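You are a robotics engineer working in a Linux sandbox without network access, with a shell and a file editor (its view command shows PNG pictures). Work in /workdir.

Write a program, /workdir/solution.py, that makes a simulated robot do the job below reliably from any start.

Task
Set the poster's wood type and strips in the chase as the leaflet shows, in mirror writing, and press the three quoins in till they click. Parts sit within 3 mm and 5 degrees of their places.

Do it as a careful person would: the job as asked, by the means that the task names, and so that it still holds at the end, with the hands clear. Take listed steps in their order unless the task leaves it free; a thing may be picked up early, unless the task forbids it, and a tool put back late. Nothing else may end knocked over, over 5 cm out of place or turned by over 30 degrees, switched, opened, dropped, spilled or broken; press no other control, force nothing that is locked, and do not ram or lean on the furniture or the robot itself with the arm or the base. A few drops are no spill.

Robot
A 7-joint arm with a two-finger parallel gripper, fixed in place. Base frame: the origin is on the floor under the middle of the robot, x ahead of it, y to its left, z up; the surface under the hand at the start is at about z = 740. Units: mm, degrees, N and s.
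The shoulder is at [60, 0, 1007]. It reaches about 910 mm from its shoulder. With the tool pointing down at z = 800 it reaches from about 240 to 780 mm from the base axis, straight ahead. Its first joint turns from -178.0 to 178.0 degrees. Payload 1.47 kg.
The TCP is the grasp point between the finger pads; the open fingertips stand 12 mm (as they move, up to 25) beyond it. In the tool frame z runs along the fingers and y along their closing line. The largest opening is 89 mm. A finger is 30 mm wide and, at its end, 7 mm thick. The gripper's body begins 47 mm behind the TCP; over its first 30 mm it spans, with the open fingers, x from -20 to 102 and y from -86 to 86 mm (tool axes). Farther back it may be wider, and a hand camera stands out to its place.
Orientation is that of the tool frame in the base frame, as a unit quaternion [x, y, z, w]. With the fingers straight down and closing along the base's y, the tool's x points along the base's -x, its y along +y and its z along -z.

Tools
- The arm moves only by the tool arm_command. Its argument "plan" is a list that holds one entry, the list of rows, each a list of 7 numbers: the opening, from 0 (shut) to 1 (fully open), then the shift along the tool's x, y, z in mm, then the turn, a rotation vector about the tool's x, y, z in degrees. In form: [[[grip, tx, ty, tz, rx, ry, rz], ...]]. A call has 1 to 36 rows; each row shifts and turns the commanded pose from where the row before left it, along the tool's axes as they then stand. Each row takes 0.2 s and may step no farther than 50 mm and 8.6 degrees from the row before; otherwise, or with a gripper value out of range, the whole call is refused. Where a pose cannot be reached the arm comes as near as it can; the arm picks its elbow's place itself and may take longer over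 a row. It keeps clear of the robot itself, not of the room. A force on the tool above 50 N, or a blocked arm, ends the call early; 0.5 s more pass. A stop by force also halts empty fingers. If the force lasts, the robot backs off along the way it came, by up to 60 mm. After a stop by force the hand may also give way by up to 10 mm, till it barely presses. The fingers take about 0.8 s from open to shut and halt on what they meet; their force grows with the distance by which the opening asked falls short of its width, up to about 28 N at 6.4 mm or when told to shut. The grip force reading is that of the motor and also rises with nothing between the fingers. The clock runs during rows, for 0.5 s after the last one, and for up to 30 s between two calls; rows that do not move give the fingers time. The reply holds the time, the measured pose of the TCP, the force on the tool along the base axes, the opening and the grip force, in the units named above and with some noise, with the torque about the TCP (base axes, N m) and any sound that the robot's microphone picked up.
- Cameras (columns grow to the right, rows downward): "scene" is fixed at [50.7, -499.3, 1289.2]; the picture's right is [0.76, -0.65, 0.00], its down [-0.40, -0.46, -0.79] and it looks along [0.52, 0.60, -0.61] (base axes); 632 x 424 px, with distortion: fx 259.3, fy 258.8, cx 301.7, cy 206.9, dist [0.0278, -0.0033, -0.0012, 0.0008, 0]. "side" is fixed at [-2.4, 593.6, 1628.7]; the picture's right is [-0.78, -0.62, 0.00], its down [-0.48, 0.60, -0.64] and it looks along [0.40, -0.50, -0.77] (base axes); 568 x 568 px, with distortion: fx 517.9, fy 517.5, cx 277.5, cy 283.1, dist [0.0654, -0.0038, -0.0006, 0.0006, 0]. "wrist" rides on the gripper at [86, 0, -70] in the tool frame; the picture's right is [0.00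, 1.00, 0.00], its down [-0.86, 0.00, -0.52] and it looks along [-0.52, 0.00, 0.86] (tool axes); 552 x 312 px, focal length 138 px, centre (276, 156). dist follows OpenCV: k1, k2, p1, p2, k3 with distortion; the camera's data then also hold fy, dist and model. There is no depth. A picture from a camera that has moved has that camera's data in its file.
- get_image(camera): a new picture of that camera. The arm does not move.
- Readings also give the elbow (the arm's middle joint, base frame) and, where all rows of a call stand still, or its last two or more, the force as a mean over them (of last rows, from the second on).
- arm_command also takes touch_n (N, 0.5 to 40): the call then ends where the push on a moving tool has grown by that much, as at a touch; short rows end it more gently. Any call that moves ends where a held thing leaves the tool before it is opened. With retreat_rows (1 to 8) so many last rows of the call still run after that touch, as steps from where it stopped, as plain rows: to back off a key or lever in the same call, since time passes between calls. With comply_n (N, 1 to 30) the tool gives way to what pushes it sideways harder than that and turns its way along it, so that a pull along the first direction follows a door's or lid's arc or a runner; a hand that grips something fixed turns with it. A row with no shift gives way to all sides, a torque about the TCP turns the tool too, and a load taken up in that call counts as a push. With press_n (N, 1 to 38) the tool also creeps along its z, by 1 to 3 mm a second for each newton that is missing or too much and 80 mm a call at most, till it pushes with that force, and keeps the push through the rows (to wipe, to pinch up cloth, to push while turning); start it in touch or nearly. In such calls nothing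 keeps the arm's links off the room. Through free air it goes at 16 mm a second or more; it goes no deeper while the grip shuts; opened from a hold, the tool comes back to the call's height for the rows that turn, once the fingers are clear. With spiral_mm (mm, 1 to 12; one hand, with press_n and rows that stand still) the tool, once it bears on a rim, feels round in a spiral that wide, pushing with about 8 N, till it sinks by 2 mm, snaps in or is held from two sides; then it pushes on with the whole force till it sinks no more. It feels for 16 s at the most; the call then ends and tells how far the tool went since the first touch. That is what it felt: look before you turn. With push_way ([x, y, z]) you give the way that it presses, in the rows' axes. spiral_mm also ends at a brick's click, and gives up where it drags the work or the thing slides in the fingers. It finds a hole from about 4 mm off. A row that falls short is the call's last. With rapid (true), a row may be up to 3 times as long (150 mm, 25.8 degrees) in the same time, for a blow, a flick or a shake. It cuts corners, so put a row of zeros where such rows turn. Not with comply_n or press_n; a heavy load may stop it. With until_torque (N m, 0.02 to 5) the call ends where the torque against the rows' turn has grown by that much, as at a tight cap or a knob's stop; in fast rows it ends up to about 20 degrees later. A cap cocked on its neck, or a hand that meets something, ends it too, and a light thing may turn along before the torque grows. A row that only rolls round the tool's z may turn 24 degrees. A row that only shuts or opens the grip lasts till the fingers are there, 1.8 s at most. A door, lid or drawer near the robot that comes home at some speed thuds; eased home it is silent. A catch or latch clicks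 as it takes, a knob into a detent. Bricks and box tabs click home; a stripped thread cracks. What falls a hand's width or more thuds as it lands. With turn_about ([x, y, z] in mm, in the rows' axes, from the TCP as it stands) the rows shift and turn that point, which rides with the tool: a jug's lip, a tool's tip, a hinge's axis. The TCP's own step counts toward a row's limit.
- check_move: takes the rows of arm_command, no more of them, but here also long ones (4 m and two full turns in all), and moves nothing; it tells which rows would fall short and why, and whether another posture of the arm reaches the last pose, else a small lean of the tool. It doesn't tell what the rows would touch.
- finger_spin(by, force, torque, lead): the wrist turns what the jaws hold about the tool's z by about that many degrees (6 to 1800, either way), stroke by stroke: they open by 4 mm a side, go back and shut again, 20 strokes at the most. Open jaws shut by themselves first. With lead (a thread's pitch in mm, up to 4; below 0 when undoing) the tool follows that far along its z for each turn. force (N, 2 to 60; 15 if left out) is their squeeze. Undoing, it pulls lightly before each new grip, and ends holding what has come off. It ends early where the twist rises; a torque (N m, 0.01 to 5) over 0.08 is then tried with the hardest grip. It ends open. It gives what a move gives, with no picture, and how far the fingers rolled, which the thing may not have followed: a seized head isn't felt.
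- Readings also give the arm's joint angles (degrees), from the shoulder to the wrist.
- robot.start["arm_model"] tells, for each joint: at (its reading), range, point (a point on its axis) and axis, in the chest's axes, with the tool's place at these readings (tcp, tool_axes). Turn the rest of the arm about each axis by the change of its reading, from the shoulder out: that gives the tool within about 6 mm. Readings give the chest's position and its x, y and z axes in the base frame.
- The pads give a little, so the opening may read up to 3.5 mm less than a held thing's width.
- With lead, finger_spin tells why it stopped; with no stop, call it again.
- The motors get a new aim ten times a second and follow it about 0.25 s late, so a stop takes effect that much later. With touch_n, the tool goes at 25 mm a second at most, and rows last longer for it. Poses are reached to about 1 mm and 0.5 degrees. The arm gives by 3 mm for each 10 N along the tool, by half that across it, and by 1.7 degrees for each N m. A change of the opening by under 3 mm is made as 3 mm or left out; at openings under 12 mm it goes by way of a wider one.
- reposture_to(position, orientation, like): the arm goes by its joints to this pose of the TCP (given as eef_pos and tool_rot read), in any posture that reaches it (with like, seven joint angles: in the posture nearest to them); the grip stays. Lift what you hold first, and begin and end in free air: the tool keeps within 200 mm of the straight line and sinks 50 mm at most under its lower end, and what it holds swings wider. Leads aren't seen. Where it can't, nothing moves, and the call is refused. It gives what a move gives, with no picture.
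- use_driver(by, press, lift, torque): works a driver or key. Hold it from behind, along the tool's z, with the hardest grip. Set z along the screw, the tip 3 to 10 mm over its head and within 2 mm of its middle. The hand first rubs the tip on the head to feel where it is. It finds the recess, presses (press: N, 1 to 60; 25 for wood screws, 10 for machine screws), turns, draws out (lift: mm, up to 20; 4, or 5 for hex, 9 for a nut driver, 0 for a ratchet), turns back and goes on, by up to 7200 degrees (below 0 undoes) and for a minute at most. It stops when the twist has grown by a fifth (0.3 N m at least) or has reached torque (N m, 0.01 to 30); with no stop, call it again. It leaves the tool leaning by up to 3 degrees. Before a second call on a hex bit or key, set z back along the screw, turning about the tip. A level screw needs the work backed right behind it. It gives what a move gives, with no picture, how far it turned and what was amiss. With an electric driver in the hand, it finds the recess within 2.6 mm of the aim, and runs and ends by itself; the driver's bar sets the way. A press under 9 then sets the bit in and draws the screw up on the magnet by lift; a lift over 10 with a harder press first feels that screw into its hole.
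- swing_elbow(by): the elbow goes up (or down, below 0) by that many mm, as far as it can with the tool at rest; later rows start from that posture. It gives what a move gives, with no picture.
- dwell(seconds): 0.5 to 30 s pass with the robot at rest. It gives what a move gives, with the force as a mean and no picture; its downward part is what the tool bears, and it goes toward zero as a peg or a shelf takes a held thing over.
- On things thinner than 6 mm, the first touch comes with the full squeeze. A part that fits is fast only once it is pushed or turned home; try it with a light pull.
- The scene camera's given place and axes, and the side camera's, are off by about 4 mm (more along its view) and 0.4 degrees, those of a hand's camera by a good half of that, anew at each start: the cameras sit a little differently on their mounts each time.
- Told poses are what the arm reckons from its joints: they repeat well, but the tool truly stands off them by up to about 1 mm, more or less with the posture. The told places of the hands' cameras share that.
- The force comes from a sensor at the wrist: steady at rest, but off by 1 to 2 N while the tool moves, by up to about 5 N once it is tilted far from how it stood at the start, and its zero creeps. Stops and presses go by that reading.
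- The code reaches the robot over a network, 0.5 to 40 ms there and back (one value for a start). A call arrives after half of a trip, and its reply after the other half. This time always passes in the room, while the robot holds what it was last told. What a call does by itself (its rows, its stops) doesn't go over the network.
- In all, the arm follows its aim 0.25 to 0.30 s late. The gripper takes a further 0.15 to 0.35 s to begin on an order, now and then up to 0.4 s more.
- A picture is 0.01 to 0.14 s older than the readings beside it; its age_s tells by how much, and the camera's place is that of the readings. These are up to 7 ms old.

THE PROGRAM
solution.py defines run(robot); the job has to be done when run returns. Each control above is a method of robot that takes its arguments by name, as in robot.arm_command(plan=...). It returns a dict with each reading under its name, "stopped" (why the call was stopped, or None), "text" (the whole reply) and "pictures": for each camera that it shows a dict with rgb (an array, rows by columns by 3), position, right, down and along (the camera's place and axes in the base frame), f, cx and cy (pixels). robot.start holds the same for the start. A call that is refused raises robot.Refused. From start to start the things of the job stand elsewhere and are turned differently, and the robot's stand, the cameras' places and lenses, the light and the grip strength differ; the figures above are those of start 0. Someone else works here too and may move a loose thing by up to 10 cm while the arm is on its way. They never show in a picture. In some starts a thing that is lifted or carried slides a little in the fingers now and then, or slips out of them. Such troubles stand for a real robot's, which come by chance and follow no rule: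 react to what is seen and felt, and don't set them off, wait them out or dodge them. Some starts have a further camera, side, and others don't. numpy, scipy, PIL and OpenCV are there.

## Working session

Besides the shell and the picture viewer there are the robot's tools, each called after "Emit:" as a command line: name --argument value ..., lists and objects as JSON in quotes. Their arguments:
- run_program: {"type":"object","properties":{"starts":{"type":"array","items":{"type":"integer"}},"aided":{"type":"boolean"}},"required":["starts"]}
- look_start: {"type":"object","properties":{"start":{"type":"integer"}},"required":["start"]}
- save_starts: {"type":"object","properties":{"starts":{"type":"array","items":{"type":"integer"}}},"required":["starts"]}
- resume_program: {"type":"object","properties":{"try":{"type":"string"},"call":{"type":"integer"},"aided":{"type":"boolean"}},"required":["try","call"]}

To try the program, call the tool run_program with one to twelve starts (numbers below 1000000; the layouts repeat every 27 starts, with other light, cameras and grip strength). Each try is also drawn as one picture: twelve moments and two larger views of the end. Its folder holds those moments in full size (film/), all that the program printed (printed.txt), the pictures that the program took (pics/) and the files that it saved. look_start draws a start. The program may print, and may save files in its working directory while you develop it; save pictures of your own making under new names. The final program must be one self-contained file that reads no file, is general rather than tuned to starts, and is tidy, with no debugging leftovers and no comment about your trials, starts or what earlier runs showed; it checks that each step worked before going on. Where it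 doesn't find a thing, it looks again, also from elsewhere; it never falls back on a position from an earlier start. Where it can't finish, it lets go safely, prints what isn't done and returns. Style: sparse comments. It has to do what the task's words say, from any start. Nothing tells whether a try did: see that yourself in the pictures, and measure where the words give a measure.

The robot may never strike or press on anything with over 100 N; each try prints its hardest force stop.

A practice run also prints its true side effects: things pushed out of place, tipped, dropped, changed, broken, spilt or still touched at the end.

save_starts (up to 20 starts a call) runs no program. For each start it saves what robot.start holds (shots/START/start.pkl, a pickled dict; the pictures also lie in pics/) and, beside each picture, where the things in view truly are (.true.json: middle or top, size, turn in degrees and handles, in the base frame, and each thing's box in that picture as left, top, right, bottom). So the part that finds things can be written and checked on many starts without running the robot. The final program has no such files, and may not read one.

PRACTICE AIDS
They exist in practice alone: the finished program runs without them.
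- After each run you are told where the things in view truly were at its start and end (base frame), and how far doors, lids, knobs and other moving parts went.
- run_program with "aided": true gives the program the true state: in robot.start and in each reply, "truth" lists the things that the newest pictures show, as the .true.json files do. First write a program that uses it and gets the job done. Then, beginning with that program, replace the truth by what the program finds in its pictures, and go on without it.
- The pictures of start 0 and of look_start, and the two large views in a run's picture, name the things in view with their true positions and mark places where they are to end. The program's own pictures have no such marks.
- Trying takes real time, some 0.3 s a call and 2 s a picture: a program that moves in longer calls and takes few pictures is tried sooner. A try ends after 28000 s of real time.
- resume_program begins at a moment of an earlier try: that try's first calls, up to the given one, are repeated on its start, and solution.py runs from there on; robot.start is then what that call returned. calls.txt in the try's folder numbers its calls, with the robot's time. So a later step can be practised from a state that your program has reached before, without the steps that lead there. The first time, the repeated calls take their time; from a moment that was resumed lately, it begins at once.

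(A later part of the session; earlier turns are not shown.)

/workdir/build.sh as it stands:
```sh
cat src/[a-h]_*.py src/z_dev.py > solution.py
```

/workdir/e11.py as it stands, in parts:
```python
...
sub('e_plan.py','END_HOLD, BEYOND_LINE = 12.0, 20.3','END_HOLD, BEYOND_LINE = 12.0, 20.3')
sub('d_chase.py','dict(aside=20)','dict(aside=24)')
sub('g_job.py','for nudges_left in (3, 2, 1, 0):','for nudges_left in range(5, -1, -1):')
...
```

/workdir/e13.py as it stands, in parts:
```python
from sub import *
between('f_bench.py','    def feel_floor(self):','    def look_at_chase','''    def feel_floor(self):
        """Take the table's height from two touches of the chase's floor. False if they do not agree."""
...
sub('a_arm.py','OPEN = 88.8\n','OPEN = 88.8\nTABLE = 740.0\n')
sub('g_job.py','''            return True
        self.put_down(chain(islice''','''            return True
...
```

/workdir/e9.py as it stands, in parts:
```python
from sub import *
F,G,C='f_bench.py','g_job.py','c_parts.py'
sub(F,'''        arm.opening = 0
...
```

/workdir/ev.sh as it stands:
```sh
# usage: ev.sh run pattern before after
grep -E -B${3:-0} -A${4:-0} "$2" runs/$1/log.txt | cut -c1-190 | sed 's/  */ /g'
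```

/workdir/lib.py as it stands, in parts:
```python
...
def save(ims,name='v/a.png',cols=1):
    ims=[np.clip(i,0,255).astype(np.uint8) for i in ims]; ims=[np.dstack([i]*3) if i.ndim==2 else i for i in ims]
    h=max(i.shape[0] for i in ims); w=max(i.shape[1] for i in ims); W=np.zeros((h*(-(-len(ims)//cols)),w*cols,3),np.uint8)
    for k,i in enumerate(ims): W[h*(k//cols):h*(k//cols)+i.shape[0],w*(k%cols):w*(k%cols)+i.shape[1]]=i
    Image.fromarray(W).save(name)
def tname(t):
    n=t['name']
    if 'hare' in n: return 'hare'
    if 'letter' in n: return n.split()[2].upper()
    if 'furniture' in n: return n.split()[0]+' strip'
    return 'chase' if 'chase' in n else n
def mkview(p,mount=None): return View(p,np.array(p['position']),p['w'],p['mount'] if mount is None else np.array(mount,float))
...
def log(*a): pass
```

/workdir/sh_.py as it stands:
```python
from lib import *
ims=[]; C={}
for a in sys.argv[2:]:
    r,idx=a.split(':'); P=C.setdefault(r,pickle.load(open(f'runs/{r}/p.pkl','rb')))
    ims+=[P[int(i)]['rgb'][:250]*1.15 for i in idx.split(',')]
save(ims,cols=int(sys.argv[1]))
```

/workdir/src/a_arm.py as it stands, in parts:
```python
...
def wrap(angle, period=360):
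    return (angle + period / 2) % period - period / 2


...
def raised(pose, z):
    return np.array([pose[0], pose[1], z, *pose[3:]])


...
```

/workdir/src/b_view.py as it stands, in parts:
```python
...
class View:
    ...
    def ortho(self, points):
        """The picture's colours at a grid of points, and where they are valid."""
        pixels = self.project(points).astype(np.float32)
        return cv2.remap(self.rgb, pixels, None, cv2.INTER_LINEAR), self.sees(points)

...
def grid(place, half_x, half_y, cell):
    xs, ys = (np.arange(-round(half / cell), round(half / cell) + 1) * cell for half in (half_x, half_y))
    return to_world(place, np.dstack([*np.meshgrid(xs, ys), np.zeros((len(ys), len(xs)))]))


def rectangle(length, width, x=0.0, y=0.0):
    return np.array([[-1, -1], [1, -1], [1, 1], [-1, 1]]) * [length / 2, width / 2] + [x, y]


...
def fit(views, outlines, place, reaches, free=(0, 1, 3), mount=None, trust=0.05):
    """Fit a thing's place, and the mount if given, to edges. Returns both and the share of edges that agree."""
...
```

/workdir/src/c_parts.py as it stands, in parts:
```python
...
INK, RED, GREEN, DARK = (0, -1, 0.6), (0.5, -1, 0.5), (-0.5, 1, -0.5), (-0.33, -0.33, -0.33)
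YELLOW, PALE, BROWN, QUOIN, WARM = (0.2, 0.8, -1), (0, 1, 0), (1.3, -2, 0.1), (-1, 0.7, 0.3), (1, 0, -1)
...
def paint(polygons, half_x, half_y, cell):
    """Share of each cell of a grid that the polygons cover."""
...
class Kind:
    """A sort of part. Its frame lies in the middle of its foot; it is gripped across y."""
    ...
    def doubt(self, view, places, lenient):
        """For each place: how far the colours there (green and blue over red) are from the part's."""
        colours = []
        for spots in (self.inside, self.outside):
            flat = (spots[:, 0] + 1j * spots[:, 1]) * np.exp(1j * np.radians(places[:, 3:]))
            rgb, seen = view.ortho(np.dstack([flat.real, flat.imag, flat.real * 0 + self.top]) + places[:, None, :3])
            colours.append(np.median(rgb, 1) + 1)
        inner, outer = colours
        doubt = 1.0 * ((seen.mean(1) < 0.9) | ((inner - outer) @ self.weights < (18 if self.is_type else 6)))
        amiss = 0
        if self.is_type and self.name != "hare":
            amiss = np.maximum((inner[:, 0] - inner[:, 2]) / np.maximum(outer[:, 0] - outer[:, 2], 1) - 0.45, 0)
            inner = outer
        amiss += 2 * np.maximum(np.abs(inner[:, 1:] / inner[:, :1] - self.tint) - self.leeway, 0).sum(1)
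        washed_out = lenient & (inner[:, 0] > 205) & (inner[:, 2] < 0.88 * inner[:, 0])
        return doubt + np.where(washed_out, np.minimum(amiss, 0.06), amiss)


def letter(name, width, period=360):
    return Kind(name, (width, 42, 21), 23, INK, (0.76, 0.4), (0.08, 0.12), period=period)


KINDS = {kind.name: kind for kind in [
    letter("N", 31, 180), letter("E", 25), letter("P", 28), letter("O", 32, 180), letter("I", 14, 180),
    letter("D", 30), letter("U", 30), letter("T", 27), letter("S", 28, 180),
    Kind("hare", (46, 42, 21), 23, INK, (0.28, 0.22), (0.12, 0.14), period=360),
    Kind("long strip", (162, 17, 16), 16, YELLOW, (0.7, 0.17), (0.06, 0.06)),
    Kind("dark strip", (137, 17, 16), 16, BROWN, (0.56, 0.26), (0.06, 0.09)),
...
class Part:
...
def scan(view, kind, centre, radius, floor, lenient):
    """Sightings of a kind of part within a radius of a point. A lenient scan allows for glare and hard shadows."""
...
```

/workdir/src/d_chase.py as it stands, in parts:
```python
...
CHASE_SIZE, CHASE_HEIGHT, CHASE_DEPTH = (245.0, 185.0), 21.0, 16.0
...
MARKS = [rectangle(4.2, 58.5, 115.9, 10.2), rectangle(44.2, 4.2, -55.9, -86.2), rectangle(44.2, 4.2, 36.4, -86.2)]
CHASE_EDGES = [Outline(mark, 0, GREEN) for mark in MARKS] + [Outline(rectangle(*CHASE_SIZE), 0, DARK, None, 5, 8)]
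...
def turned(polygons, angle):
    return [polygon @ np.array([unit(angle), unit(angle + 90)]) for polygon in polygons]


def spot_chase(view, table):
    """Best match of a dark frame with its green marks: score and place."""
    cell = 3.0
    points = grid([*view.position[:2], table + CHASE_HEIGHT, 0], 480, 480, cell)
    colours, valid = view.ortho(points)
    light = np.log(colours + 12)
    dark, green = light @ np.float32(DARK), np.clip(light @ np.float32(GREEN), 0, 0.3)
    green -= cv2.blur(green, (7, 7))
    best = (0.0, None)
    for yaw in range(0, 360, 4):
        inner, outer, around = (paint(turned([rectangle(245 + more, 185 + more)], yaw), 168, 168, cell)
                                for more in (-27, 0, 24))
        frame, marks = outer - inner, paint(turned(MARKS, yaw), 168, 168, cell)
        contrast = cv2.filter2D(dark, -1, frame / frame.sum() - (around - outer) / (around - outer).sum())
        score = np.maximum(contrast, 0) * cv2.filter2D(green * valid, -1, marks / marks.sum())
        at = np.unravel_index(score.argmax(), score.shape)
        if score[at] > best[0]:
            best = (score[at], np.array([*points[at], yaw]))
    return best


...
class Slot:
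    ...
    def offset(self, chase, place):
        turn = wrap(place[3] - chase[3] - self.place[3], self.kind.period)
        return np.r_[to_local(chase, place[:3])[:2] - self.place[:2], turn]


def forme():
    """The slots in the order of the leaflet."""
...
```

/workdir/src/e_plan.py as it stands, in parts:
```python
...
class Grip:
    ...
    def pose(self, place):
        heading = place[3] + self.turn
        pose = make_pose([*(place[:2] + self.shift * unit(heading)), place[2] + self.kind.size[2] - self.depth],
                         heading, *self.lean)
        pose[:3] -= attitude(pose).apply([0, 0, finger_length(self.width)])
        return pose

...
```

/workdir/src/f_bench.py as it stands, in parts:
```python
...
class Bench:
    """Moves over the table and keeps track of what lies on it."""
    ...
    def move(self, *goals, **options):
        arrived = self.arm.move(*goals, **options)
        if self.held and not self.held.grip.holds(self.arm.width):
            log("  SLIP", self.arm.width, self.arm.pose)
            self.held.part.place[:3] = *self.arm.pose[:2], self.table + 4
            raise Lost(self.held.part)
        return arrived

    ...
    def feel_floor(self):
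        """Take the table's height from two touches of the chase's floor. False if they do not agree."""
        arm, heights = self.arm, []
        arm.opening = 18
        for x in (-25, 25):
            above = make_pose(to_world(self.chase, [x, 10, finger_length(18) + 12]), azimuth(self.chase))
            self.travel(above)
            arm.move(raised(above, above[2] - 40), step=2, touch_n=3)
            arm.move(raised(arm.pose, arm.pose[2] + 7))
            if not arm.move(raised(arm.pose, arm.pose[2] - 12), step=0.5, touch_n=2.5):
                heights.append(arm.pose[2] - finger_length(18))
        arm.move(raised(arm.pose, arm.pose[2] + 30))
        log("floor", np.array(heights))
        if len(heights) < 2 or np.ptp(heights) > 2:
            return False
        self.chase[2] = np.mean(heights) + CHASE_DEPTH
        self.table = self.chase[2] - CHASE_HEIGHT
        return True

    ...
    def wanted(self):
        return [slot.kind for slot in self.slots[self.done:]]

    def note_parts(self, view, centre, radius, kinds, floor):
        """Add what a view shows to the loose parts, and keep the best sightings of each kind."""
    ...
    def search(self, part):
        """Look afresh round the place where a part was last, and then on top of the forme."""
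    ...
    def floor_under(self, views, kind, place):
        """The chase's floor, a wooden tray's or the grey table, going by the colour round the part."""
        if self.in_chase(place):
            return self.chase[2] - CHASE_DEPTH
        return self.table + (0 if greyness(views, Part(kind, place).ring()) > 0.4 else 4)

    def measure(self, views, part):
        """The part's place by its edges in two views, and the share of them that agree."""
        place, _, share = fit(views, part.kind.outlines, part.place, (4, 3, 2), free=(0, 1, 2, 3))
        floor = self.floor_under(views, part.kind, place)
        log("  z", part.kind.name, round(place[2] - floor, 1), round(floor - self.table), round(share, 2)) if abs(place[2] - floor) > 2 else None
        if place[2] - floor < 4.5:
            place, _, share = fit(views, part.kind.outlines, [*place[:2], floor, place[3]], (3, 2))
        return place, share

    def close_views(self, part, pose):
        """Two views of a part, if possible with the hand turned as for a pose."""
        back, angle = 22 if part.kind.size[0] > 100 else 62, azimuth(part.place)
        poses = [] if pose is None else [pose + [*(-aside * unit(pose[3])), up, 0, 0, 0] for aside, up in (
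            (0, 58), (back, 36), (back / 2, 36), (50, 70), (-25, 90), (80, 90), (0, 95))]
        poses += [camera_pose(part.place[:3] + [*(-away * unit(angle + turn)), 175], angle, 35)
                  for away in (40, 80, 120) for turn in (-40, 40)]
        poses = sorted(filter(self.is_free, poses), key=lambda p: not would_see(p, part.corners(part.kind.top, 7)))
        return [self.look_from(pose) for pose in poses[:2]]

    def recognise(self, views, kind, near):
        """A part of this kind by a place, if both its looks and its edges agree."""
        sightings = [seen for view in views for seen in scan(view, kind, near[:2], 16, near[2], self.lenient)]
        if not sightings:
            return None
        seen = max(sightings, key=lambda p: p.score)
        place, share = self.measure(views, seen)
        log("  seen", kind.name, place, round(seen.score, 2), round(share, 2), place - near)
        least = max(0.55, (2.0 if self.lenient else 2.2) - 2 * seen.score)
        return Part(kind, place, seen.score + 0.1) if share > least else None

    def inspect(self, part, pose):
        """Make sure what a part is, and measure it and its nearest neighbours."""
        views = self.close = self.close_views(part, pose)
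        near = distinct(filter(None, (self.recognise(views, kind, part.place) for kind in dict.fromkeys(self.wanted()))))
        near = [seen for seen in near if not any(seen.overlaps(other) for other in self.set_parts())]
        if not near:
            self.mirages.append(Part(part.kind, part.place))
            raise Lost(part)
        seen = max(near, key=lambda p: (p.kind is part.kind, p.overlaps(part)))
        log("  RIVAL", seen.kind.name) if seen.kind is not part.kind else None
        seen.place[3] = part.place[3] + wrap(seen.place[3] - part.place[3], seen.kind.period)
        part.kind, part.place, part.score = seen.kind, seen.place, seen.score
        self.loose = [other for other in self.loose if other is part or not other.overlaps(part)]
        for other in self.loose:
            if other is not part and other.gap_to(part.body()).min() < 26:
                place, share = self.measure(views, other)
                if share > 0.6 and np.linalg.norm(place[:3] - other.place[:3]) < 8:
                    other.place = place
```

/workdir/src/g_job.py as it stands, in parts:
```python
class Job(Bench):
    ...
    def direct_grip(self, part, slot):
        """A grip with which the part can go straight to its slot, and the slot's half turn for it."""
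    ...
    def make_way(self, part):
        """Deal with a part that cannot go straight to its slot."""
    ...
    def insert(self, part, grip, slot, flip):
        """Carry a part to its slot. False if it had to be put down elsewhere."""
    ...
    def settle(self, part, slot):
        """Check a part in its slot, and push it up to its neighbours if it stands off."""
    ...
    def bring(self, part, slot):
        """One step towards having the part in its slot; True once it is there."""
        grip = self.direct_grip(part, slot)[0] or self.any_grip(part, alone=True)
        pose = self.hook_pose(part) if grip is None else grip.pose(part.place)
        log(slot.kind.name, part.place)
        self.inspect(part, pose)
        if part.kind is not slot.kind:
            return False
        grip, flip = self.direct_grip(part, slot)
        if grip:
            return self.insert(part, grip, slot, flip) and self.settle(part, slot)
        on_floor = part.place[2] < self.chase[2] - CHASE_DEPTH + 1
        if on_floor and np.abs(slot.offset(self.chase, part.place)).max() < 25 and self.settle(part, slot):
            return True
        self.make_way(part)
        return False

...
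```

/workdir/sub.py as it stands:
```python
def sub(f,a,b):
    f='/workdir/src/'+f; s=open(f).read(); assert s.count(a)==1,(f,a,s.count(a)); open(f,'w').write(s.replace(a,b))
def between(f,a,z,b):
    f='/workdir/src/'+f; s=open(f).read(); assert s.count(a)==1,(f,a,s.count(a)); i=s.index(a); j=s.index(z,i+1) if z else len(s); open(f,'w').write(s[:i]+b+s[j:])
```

```bash
cd /workdir && cat > t55.py <<'E'
from lib import *
R=pickle.load(open('I.pkl','rb'))
def feats(p):
    p=p+1; med=lambda xs,ys: np.median(p[np.ix_(np.array(ys)+30,np.array(xs)+14)].reshape(-1,3),0)
    ys=range(-17,18); ink=med([-1,0,1],ys); L,Rr=med([-6,-5],ys),med([5,6],ys)
    warm=lambda c:c[0]-c[2]
    e=[med([-1,0,1],[24,25,26,27]),med([-1,0,1],[-24,-25,-26,-27])]
    return [min(warm(L),warm(Rr))/max(warm(L),warm(Rr),1), ink[0]/min(L[0],Rr[0]), warm(ink)/max(min(warm(L),warm(Rr)),1), min(x[0] for x in e)/ink[0], max(x[0] for x in e)/ink[0], np.mean([warm(x)-warm(ink) for x in e])/max(warm(L)+warm(Rr),1)*2]
F=np.array([feats(r['patch']) for r in R]); real=np.array([r['real'] for r in R]); S=np.array([r['score'] for r in R]); far=np.array([r['far'] for r in R])
for f in (True,False):
  print('far',f,(real&(far==f)).sum(),(~real&(far==f)&(S>.72)).sum())
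  for k,n in enumerate('score sym inkR inkwarm endmin endmax endwarm'.split()):
    X=np.c_[S,F][:,k]; print('  ',n,np.percentile(X[real&(far==f)],[1,5,25,50,75,95,99]),'|',np.percentile(X[~real&(far==f)&(S>.72)],[1,5,25,50,75,95,99]))
idx=[i for i in np.argsort(-S) if not real[i]][:240:4]+list(np.where(real)[0][::9][:30])
save([cv2.resize(R[i]['patch']*1.2,None,fx=1.5,fy=1.5) for i in idx],cols=30)
E
python t55.py
```

```text
far True 192 137
   score [0.6  0.66 0.76 0.84 0.87 0.92 0.93] | [0.72 0.72 0.74 0.77 0.81 0.85 0.89]
   sym [0.59 0.73 0.87 0.93 0.97 0.99 1.  ] | [-0.19 -0.17  0.01  0.18  0.62  0.98  1.  ]
   inkR [0.16 0.17 0.21 0.25 0.34 0.47 0.54] | [0.31 0.34 0.56 0.7  0.79 0.93 1.  ]
   inkwarm [0.07 0.13 0.24 0.34 0.41 0.57 0.63] | [ 0.05  0.46  0.76  1.04  7.9  23.44 29.41]
   endmin [0.78 0.96 1.82 2.44 3.06 3.9  4.28] | [0.8  0.85 0.95 1.01 1.64 2.36 4.15]
   endmax [1.35 1.6  2.44 3.11 3.69 4.69 5.59] | [0.94 1.   1.05 1.41 2.05 3.46 4.51]
   endwarm [-0.11  0.16  0.39  0.51  0.65  0.84  0.96] | [-0.16 -0.1  -0.01  0.05  0.48  0.86  3.07]
far False 66 20
   score [0.65 0.71 0.79 0.85 0.89 0.93 0.94] | [0.72 0.72 0.74 0.76 0.8  0.84 0.84]
   sym [0.5  0.68 0.85 0.92 0.96 1.   1.  ] | [-0.15 -0.14  0.04  0.14  0.69  0.95  0.97]
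   inkR [0.19 0.2  0.21 0.24 0.31 0.43 0.5 ] | [0.54 0.63 0.69 0.72 0.78 0.83 0.84]
   inkwarm [0.   0.02 0.08 0.14 0.23 0.4  0.46] | [-3.35  0.29  0.7   0.94  1.23  5.6   9.86]
   endmin [1.15 1.61 2.28 3.12 3.54 4.39 4.69] | [0.86 0.88 0.94 0.96 1.01 1.25 1.47]
   endmax [1.78 2.17 2.85 3.91 4.4  4.78 5.11] | [1.   1.   1.03 1.06 1.15 1.98 2.  ]
   endwarm [0.05 0.25 0.6  0.72 0.83 1.02 1.41] | [-0.07 -0.06 -0.01  0.    0.04  0.21  0.36]
```

View /workdir/v/a.png

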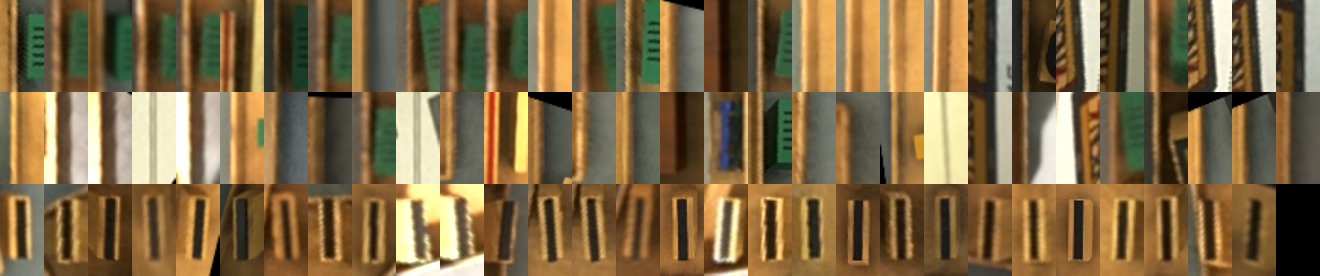

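```bash
cd /workdir && cat > e14.py <<'E'
from sub import *
between('c_parts.py','''        colours = []
        for spots in (self.inside, self.outside):''','''def letter(''','''        def colour(spots):
            flat = (spots[:, 0] + 1j * spots[:, 1]) * np.exp(1j * np.radians(places[:, 3:]))
            rgb, seen = view.ortho(np.dstack([flat.real, flat.imag, flat.real * 0 + self.top]) + places[:, None, :3])
            return np.median(rgb, 1) + 1, seen.mean(1)

        (inner, _), (outer, seen) = colour(self.inside), colour(self.outside)
        doubt = 1.0 * ((seen < 0.9) | ((inner - outer) @ self.weights < (18 if self.is_type else 6)))
        amiss = 0
        if self.is_type and self.name != "hare":
            # Black ink, with wood on either side.
            sides = np.array([colour(self.outside[side * self.outside[:, 0] > 0])[0] for side in (-1, 1)])
            doubt += 2 * np.maximum(inner[:, 0] / outer[:, 0] - 0.55, 0)
            doubt += np.maximum(0.5 - (sides @ WARM).min(0) / np.maximum((sides @ WARM).max(0), 1), 0)
            amiss = np.maximum(inner @ WARM / np.maximum(outer @ WARM, 1) - 0.45, 0)
            inner = outer
        amiss += 2 * np.maximum(np.abs(inner[:, 1:] / inner[:, :1] - self.tint) - self.leeway, 0).sum(1)
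        washed_out = lenient & (inner[:, 0] > 205) & (inner[:, 2] < 0.88 * inner[:, 0])
        return doubt + np.where(washed_out, np.minimum(amiss, 0.06), amiss)


''')
sub('f_bench.py','''            arm.move(raised(above, above[2] - 40), step=2, touch_n=3)
            arm.move(raised(arm.pose, arm.pose[2] + 7))
            if not arm.move(raised(arm.pose, arm.pose[2] - 12), step=0.5, touch_n=2.5):''','''            if not arm.move(raised(above, above[2] - 22), step=2, touch_n=3):
                arm.move(raised(arm.pose, arm.pose[2] + 7))
            if not arm.move(raised(arm.pose, arm.pose[2] - 17), step=0.5, touch_n=2.5):''')
sub('f_bench.py','''        log("  RIVAL", seen.kind.name) if seen.kind is not part.kind else None
''','''        if seen.kind is not part.kind:
            log("  RIVAL", seen.kind.name)
            self.mirages.append(Part(part.kind, part.place))
''')
E
cp src/c_parts.py old/c_parts_036.py; cat > t56.py <<'E'
# replay the first survey of aided runs; report wrong / missing letters
from lib import *
import lib,re
from multiprocessing import Pool
def job(d):
    P=pickle.load(open(d+'/p.pkl','rb')); L=open(d+'/log.txt').read()
    m=re.findall(r'\[(\d+)\|\d+\] leaflet \[(.*)\]',L); m2=re.search(r'\[(\d+)\|\d+\] survey',L)
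    if not m or not m2: return ''
    a,b=int(m[-1][0]),int(m2[1]); B=Bench.__new__(Bench); B.chase=P[a]['chase']; B.leaflet=np.array(m[-1][1].split(),float); B.slots=forme(); B.done=0; B.loose=[]; B.mirages=[]; B.lenient=len(sys.argv)>1
    T={}
    for p in P[a:b]:
        for t in p.get('truth') or []: T[(tname(t),round(t['centre'][0]/9),round(t['centre'][1]/9))]=np.array(t['centre'][:2])
    if not T: return ''
    kinds=[k for k in KINDS.values() if k.is_type]
    for p in P[a:b]:
        v=mkview(p); B.note_parts(v,v.position[:2],250,kinds,B.chase[2]-17)
    ok=[p for p in B.loose if any(k[0]==p.kind.name and np.hypot(*(c-p.place[:2]))<9 for k,c in T.items())]
    miss=[k.name for k in B.wanted() if k.is_type]
    for p in ok: miss.remove(p.kind.name)
    return f"{d[5:]} miss {miss} wrong {[(p.kind.name,round(float(p.score),2)) for p in B.loose if p not in ok]}" if miss else '', [p.score for p in ok]
if __name__=='__main__':
    ds=[d for d in sorted(glob.glob('runs/028_*')+glob.glob('runs/031_*')+glob.glob('runs/036_*')) if glob.glob(d+'/p.pkl')]
    with Pool(2) as pool: R=[r for r in pool.map(job,ds) if r]
    print('\n'.join(r[0] for r in R if r[0])); print(len(R),np.percentile(np.concatenate([r[1] for r in R]),[1,5,25,50]))
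E
export OMP_NUM_THREADS=1; time python t56.py; python e14.py; python t56.py
```

```text
028_start53 miss ['I'] wrong [('I', 0.84)]
028_start88 miss ['N', 'P', 'I', 'U', 'T'] wrong [('I', 0.82)]
031_start53 miss ['I'] wrong [('I', 0.81)]
036_start1024 miss ['I'] wrong [('I', 0.86)]
036_start2005 miss ['I'] wrong [('I', 0.86)]
29 [0.8  0.83 0.87 0.89]
028_start53 miss ['I'] wrong [('I', 0.76)]
028_start88 miss ['N', 'P', 'I', 'U', 'T'] wrong [('I', 0.76)]
031_start53 miss ['I'] wrong [('I', 0.75)]
29 [0.79 0.83 0.87 0.89]
real	2m36.850s
user	4m28.275s
sys	0m0.867s
```

```bash
cd /workdir && cat > t57.py <<'E'
from lib import *
def case(r,i,kind,pl,floor):
    P=pickle.load(open(f'runs/{r}/p.pkl','rb')); V=[mkview(p) for p in P[i-2:i]]; k=KINDS[kind]
    s=[x for v in V for x in scan(v,k,np.array(pl[:2]),16,pl[2],False)]
    print(r,kind,[(x.place,round(float(x.score),2)) for x in s])
    if not s: return
    b=max(s,key=lambda x:x.score)
    a=fit(V,k.outlines,b.place,(4,3,2),free=(0,1,2,3)); print('  free',a[0],a[2])
    a=fit(V,k.outlines,[*b.place[:2],floor,b.place[3]],(4,3,2)); print('  floor',a[0],a[2])
case('036_start1020',23,'dark strip',[447.2,82.8,743.7],744.7)
for k in ('short quoin','long quoin'):
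    case('036_start2005',145,k,[400,-133,743.4],739.4); case('036_start2005',160,k,[400,-125,743.4],739.4)
E
python t57.py; sh ev.sh 036_start2005 '^\[(143|145|158|160|169|171)\|' | head -20; python sh_.py 3 036_start1020:21,22 036_start2005:143,144,158,159
```

```text
036_start1020 dark strip [(array([447.77,  84.19, 743.7 , 157.66]), 0.91), (array([447.77,  84.19, 743.7 , 157.66]), 0.91)]
  free [447.7   83.78 756.62 157.86] 0.8108108108108109
  floor [448.38  83.71 744.7  158.43] 0.4222972972972973
036_start2005 short quoin [(array([ 403. , -133. ,  743.4,    0. ]), 0.77), (array([ 400. , -133. ,  743.4,    0. ]), 0.82)]
  free [ 400.41 -133.47  741.45   -0.62] 0.5675675675675675
  floor [ 400.1  -133.49  739.4    -0.92] 0.5405405405405406
036_start2005 short quoin [(array([ 404.5, -132.5,  743.4,    0. ]), 0.8), (array([ 401.5, -132.5,  743.4,    0. ]), 0.83)]
  free [ 400.63 -133.45  740.35   -0.04] 0.6036036036036037
  floor [ 400.36 -133.44  739.4     0.01] 0.5585585585585585
036_start2005 long quoin [(array([ 404.5, -133. ,  743.4,    0. ]), 0.74), (array([ 398.5, -133. ,  743.4,    0. ]), 0.74)]
  free [ 410.35 -133.4   748.17   -0.2 ] 0.7841726618705036
  floor [ 406.92 -133.76  739.4    -1.38] 0.49640287769784175
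036_start2005 long quoin [(array([ 406. , -132.5,  743.4,    0. ]), 0.74), (array([ 398.5, -132.5,  743.4,    0. ]), 0.73)]
  free [ 410.17 -132.96  746.5     0.22] 0.7697841726618705
  floor [ 407.44 -133.72  739.4    -0.46] 0.5611510791366906
[143|662] set dark strip [ 2.2 -1.4 0.2] 1.00
[143|662] short quoin [ 399.9 -133.1 739.4 0.3]
[145|666] z short quoin 2.10 0 0.57
[145|666] seen short quoin [ 400.1 -133.5 739.4 -1. ] 0.82 0.54 [ 0.2 -0.5 0. -1.3]
[145|666] z long quoin 8.40 0 0.78
[145|666] seen long quoin [ 410.3 -133.4 747.8 -0.2] 0.75 0.78 [10.4 -0.3 8.4 -0.6]
[145|666] RIVAL long quoin
[145|666] short quoin [ 361.2 -322.7 743.4 -83.3]
--
[158|701] SURVEY 9 missing [] short quoin:0.75
[158|701] short quoin [ 400. -124.9 743.4 0. ]
[160|705] seen short quoin [ 400.4 -133.6 739.4 -0.3] 0.83 0.55 [ 0.4 -8.6 -4. -0.3]
[160|705] z long quoin 7.10 0 0.77
[160|705] seen long quoin [ 410.2 -133. 746.5 0.2] 0.74 0.77 [10.2 -8. 3.1 0.2]
[160|705] RIVAL long quoin
[169|723] SURVEY 9 missing [] short quoin:0.74
[169|723] short quoin [ 400. -124.9 743.4 0. ]
[171|727] z short quoin 2.40 0 0.92
[171|727] seen short quoin [ 400.6 -133.3 739.4 -0.3] 0.83 0.59 [ 0.6 -8.4 -4. -0.3]
[171|727] z long quoin 7.10 0 0.79
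```

View /workdir/v/a.png

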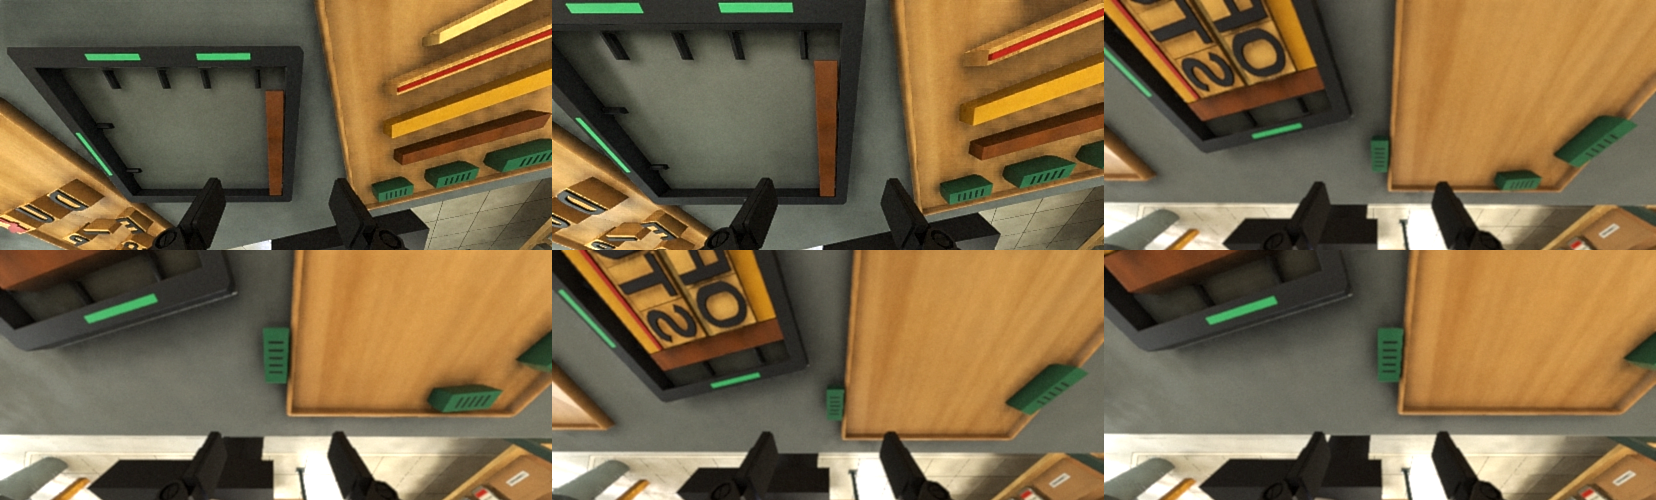

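```bash
cd /workdir && cat > t58.py <<'E'
# quoin channel comparison on close views that led to a grip, and on the slot checks
from lib import *
import re
from multiprocessing import Pool
CH=[(-1,0.7,0.3),(-0.8,1,-0.2),(-0.7,1,-0.3)]
def job(d):
    P=pickle.load(open(d+'/p.pkl','rb')); L=open(d+'/log.txt').read().splitlines(); out=[]
    for j,l in enumerate(L):
        m=re.match(r'\[(\d+)\|\d+\] (short quoin|long quoin) \[',l)
        if not m: continue
        g=[re.match(r'\[(\d+)\|\d+\]   seen '+m[2]+r' \[([^\]]*)\]',x) for x in L[j+1:j+6]]; g=[x for x in g if x]
        if not g or int(g[0][1])!=int(m[1])+2: continue
        i=int(g[0][1]); pl=np.array(g[0][2].split(),float); V=[mkview(p) for p in P[i-2:i]]; row=[]
        for w in CH:
            for name in (m[2],{'short quoin':'long quoin','long quoin':'short quoin'}[m[2]]):
                k0=KINDS[name]; k=Kind(name,k0.size,21,w,k0.tint,k0.leeway)
                s=[x for v in V for x in scan(v,k,pl[:2],16,pl[2],False)]
                if not s: row+=[0,0,0,0]; continue
                b=max(s,key=lambda x:x.score); f=fit(V,k.outlines,[*b.place[:2],pl[2],b.place[3]],(4,3,2)); z=fit(V,k.outlines,b.place,(4,3,2),free=(0,1,2,3))
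                row+=[b.score,f[2],np.hypot(*(f[0]-pl)[:2]),z[0][2]-pl[2]]
        out.append(row)
    return out
if __name__=='__main__':
    ds=[d for d in sorted(glob.glob('runs/02[48]_*')+glob.glob('runs/031_*')+glob.glob('runs/036_*')) if glob.glob(d+'/p.pkl')]
    with Pool(2) as pool: R=np.array(sum(pool.map(job,ds),[])).reshape(-1,3,2,4)
    print(len(R))
    for c,w in enumerate(CH):
        print(w,'score',np.percentile(R[:,c,0,0],[0,5,50]),'share',np.percentile(R[:,c,0,1],[0,5,25,50]),'d',np.percentile(R[:,c,0,2],[50,95,100]),'z',np.percentile(R[:,c,0,3],[0,5,95,100]),'| rival score',np.percentile(R[:,c,1,0],[50,95,100]),'margin',np.percentile(R[:,c,0,0]-R[:,c,1,0],[0,5,50]))
E
cat > t59.py <<'E'
# chase detection in the two first high views
from lib import *
import re,json
from multiprocessing import Pool
def load(d):
    P=pickle.load(open(d+'/p.pkl','rb'))
    T=[t for p in P[:2] for t in (p.get('truth') or []) if 'chase' in t['name']]
    return (d,P[:2],np.array([*T[0]['centre'][:2],761,T[0]['yaw']])) if T else None
if __name__=='__main__':
    R=[r for r in map(load,[d for d in sorted(glob.glob('runs/0*')) if glob.glob(d+'/p.pkl') and d[5:8] in '019 021 022 024 028 031 036'.split()]) if r]
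    seen=set(); R=[r for r in R if not (r[0][9:] in seen or seen.add(r[0][9:]))]
    pickle.dump(R,open('high.pkl','wb')); print(len(R))
E
export OMP_NUM_THREADS=1; time python t58.py; python t59.py
```

```text
111
(-1, 0.7, 0.3) score [0.54 0.83 0.95] share [0.14 0.84 1.   1.  ] d [ 0.04  0.09 16.19] z [-4.54 -1.05  1.23  2.48] | rival score [0.83 0.85 0.86] margin [0.06 0.09 0.13]
(-0.8, 1, -0.2) score [0.53 0.91 0.95] share [0.14 0.94 1.   1.  ] d [ 0.05  0.16 11.99] z [-4.54 -1.28  1.16  3.87] | rival score [0.82 0.84 0.85] margin [0.09 0.1  0.13]
(-0.7, 1, -0.3) score [0.53 0.92 0.95] share [0.14 0.94 1.   1.  ] d [ 0.05  0.17 11.99] z [-5.59 -1.38  1.13  5.19] | rival score [0.82 0.84 0.85] margin [0.09 0.1  0.13]
55
real	0m23.861s
user	0m31.315s
sys	0m1.990s
```

```bash
cd /workdir && python - <<'E'
from sub import *
sub('c_parts.py','(-1, 0.7, 0.3)','(-0.8, 1, -0.2)')
E
cat > t60.py <<'E'
from lib import *
from multiprocessing import Pool
def maps(view,table):
    cell=3.0; points=grid([*view.position[:2],table+CHASE_HEIGHT,0],480,480,cell); colours,valid=view.ortho(points)
    light=np.log(colours+12); dark,green=light@np.float32(DARK),np.clip(light@np.float32(GREEN),0,0.3); green-=cv2.blur(green,(7,7))
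    g2=light@np.float32(GREEN); g2=np.clip(g2-cv2.morphologyEx(g2,cv2.MORPH_OPEN,np.ones((5,5))),0,0.4)*valid*(colours[...,1]>colours[...,0])
    warm=np.float32(np.abs(light[...,0]-light[...,2]))
    for yaw in range(0,360,4):
        inner,outer,around=(paint(turned([rectangle(245+m,185+m)],yaw),168,168,cell) for m in (-27,0,24))
        frame=outer-inner; ms=[paint(turned([m],yaw),168,168,cell) for m in MARKS]; marks=sum(ms)
        contrast=np.maximum(cv2.filter2D(dark,-1,frame/frame.sum()-(around-outer)/(around-outer).sum()),0)
        old=contrast*cv2.filter2D(green*valid,-1,marks/marks.sum())
        G=np.array([np.maximum(cv2.filter2D(green*valid,-1,m/m.sum()),0) for m in ms])
        G2=np.array([np.maximum(cv2.filter2D(np.float32(g2),-1,m/m.sum()),0) for m in ms])
        yield yaw,points,[old,contrast*np.sort(G,0)[1],np.sqrt(contrast)*G2.mean(0),np.sqrt(contrast)*np.sort(G2,0)[1],np.sqrt(contrast)*np.cbrt((G2+.02).prod(0))]
def job(r):
    d,P,T=r; best=np.zeros((2,5,2))
    for i,p in enumerate(P):
        for yaw,pts,S in maps(mkview(p,np.zeros(6)),740):
            ok=(np.linalg.norm(pts[...,:2]-T[:2],axis=2)<20)&(abs(wrap(yaw-T[3]))<10); far=np.linalg.norm(pts[...,:2]-T[:2],axis=2)>60
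            for k,s in enumerate(S): best[i,k]=np.maximum(best[i,k],[s[ok].max() if ok.any() else 0,s[far].max()])
    return best
if __name__=='__main__':
    R=pickle.load(open('high.pkl','rb'))
    with Pool(2) as pool: B=np.array(pool.map(job,R))
    ratio=B.max(1)[...,0]/B.max(1)[...,1]
    for k in range(5):
        o=np.argsort(ratio[:,k])[:5]; print(k,[(R[i][0][14:],round(float(ratio[i,k]),2)) for i in o],np.median(ratio[:,k]).round(2))
E
export OMP_NUM_THREADS=1; time python t60.py
```

```text
0 [('2006', 0.54), ('141', 0.64), ('87', 0.74), ('88', 0.87), ('51', 1.11)] 2.92
1 [('2006', 0.5), ('141', 0.76), ('53', 1.05), ('94', 1.07), ('51', 1.23)] 2.71
2 [('2006', 1.2), ('51', 1.22), ('94', 1.57), ('88', 1.62), ('139', 1.77)] 3.44
3 [('51', 0.96), ('94', 1.09), ('88', 1.16), ('139', 1.19), ('53', 1.24)] 3.0
4 [('2006', 1.41), ('51', 1.89), ('141', 2.04), ('38', 2.32), ('92', 2.33)] 4.61
real	3m31.112s
user	6m50.855s
sys	0m0.296s
```

```bash
cd /workdir && cat > e15.py <<'E'
from sub import *
between('d_chase.py','''    dark, green = light @''','''        at = np.unravel_index(score.argmax(), score.shape)
        if score[at] > best[0]:
            best = (score[at], np.array([*points[at], yaw]))''','''    dark = light @ np.float32(DARK)
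    green = cv2.morphologyEx(light @ np.float32(GREEN), cv2.MORPH_TOPHAT, np.ones((5, 5)))
    green = np.minimum(green, 0.4) * (valid & (colours[..., 1] > colours[..., 0]))
    best = (0.0, None)
    for yaw in range(0, 360, 4):
        inner, outer, around, *marks = (paint(turned([shape], yaw), 168, 168, cell) for shape in (
            *(rectangle(245 + more, 185 + more) for more in (-27, 0, 24)), *MARKS))
        frame, margin = outer - inner, around - outer
        contrast = cv2.filter2D(dark, -1, frame / frame.sum() - margin / margin.sum())
        marked = np.prod([cv2.filter2D(green, -1, mark / mark.sum()) + 0.02 for mark in marks], 0)
        score = np.sqrt(np.maximum(contrast, 0)) * np.cbrt(marked)
''')
sub('g_job.py','''        grip, flip = self.direct_grip(part, slot)
        if grip:
            return self.insert(part, grip, slot, flip) and self.settle(part, slot)
        on_floor = part.place[2] < self.chase[2] - CHASE_DEPTH + 1
        if on_floor and np.abs(slot.offset(self.chase, part.place)).max() < 25 and self.settle(part, slot):
            return True
        self.make_way(part)''','''        on_floor = slot.is_strip or part.place[2] < self.chase[2] - CHASE_DEPTH + 1
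        if on_floor and np.abs(slot.offset(self.chase, part.place)).max() < 25 and self.settle(part, slot):
            return True
        grip, flip = self.direct_grip(part, slot)
        if grip:
            return self.insert(part, grip, slot, flip) and self.settle(part, slot)
        self.make_way(part)''')
between('f_bench.py','    def measure(self, views, part):','    def close_views','''    def measure(self, views, part):
        """The part's place by its edges in two views, and the share of them that agree."""
        aloft, _, share_aloft = fit(views, part.kind.outlines, part.place, (4, 3, 2), free=(0, 1, 2, 3))
        floor = self.floor_under(views, part.kind, aloft)
        log("  z", part.kind.name, round(aloft[2] - floor, 1), round(floor - self.table), round(share_aloft, 2)) if abs(aloft[2] - floor) > 2 else None
        begin = aloft if abs(aloft[2] - floor) < 4.5 else part.place
        place, _, share = fit(views, part.kind.outlines, [*begin[:2], floor, begin[3]], (3, 2))
        if aloft[2] > floor + 4.5 and share_aloft > share + 0.15 and part.bumps % 2 == 0:
            return aloft, share_aloft
        return place, share

''')
sub('f_bench.py','''    def recognise(self, views, kind, near):
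        """A part of this kind by a place, if both its looks and its edges agree."""
        sightings = [seen for view in views for seen in scan(view, kind, near[:2], 16, near[2], self.lenient)]
        if not sightings:
            return None
        seen = max(sightings, key=lambda p: p.score)
''','''    def recognise(self, views, kind, part):
        """A part of this kind where some part was noted, if both its looks and its edges agree."""
        near = part.place
        sightings = [seen for view in views for seen in scan(view, kind, near[:2], 16, near[2], self.lenient)]
        if not sightings:
            return None
        seen = max(sightings, key=lambda p: p.score)
        seen.bumps = part.bumps
''')
sub('f_bench.py','self.recognise(views, kind, part.place) for','self.recognise(views, kind, part) for')
E
python e15.py; cat > t61.py <<'E'
from lib import *
from multiprocessing import Pool
def job(r):
    d,P,T=r; out=[]
    for p in P:
        v=mkview(p,np.zeros(6)); s,pl=spot_chase(v,740); f=fit([v],CHASE_EDGES,pl,(7,5,3,2),free=(0,1,2,3))
        out.append([s,np.hypot(*(pl-T)[:2])<20 and abs(wrap(pl[3]-T[3]))<10,f[2]])
    Q=pickle.load(open(d+'/p.pkl','rb')); p=Q[-1]
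    if 'three quoins' in open(d+'/printed.txt').read():
        v=mkview(p); s,pl=spot_chase(v,740); f=fit([v],CHASE_EDGES,pl,(7,5,3,2),free=(0,1,2,3)); out.append([s,np.hypot(*(f[0]-p['chase'])[:2])<4,f[2]])
    else: out.append([9,1,9])
    return out
if __name__=='__main__':
    R=pickle.load(open('high.pkl','rb'))
    with Pool(2) as pool: B=np.array(pool.map(job,R),float)
    H=B[:,:2].reshape(-1,3); g=H[:,1]>0
    print('true',g.sum(),np.percentile(H[g,0],[0,10,50]),np.percentile(H[g,2],[0,5,10,50]),'false',H[~g].T)
    print('best view right',sum(b[b[:2,0].argmax(),1] for b in B),len(B),'end',B[:,2,1].sum(),np.sort(B[:,2,0])[:4],np.sort(B[:,2,2])[:4])
E
export OMP_NUM_THREADS=1; time python t61.py
```

```text
true 108 [0.02 0.05 0.14] [0.29 0.45 0.48 0.69] false [[0.05 0.05]
 [0.   0.  ]
 [0.5  0.31]]
best view right 55.0 55 end 55.0 [0.07 0.07 0.07 0.07] [0.77 0.78 0.81 0.82]
real	1m58.778s
user	3m46.636s
sys	0m3.188s
```

```bash
cd /workdir && python final.py && sh build.sh && rm -rf old/src_037 && cp -r src old/src_037
```

```text
once []
1439 lines; longest 128
```

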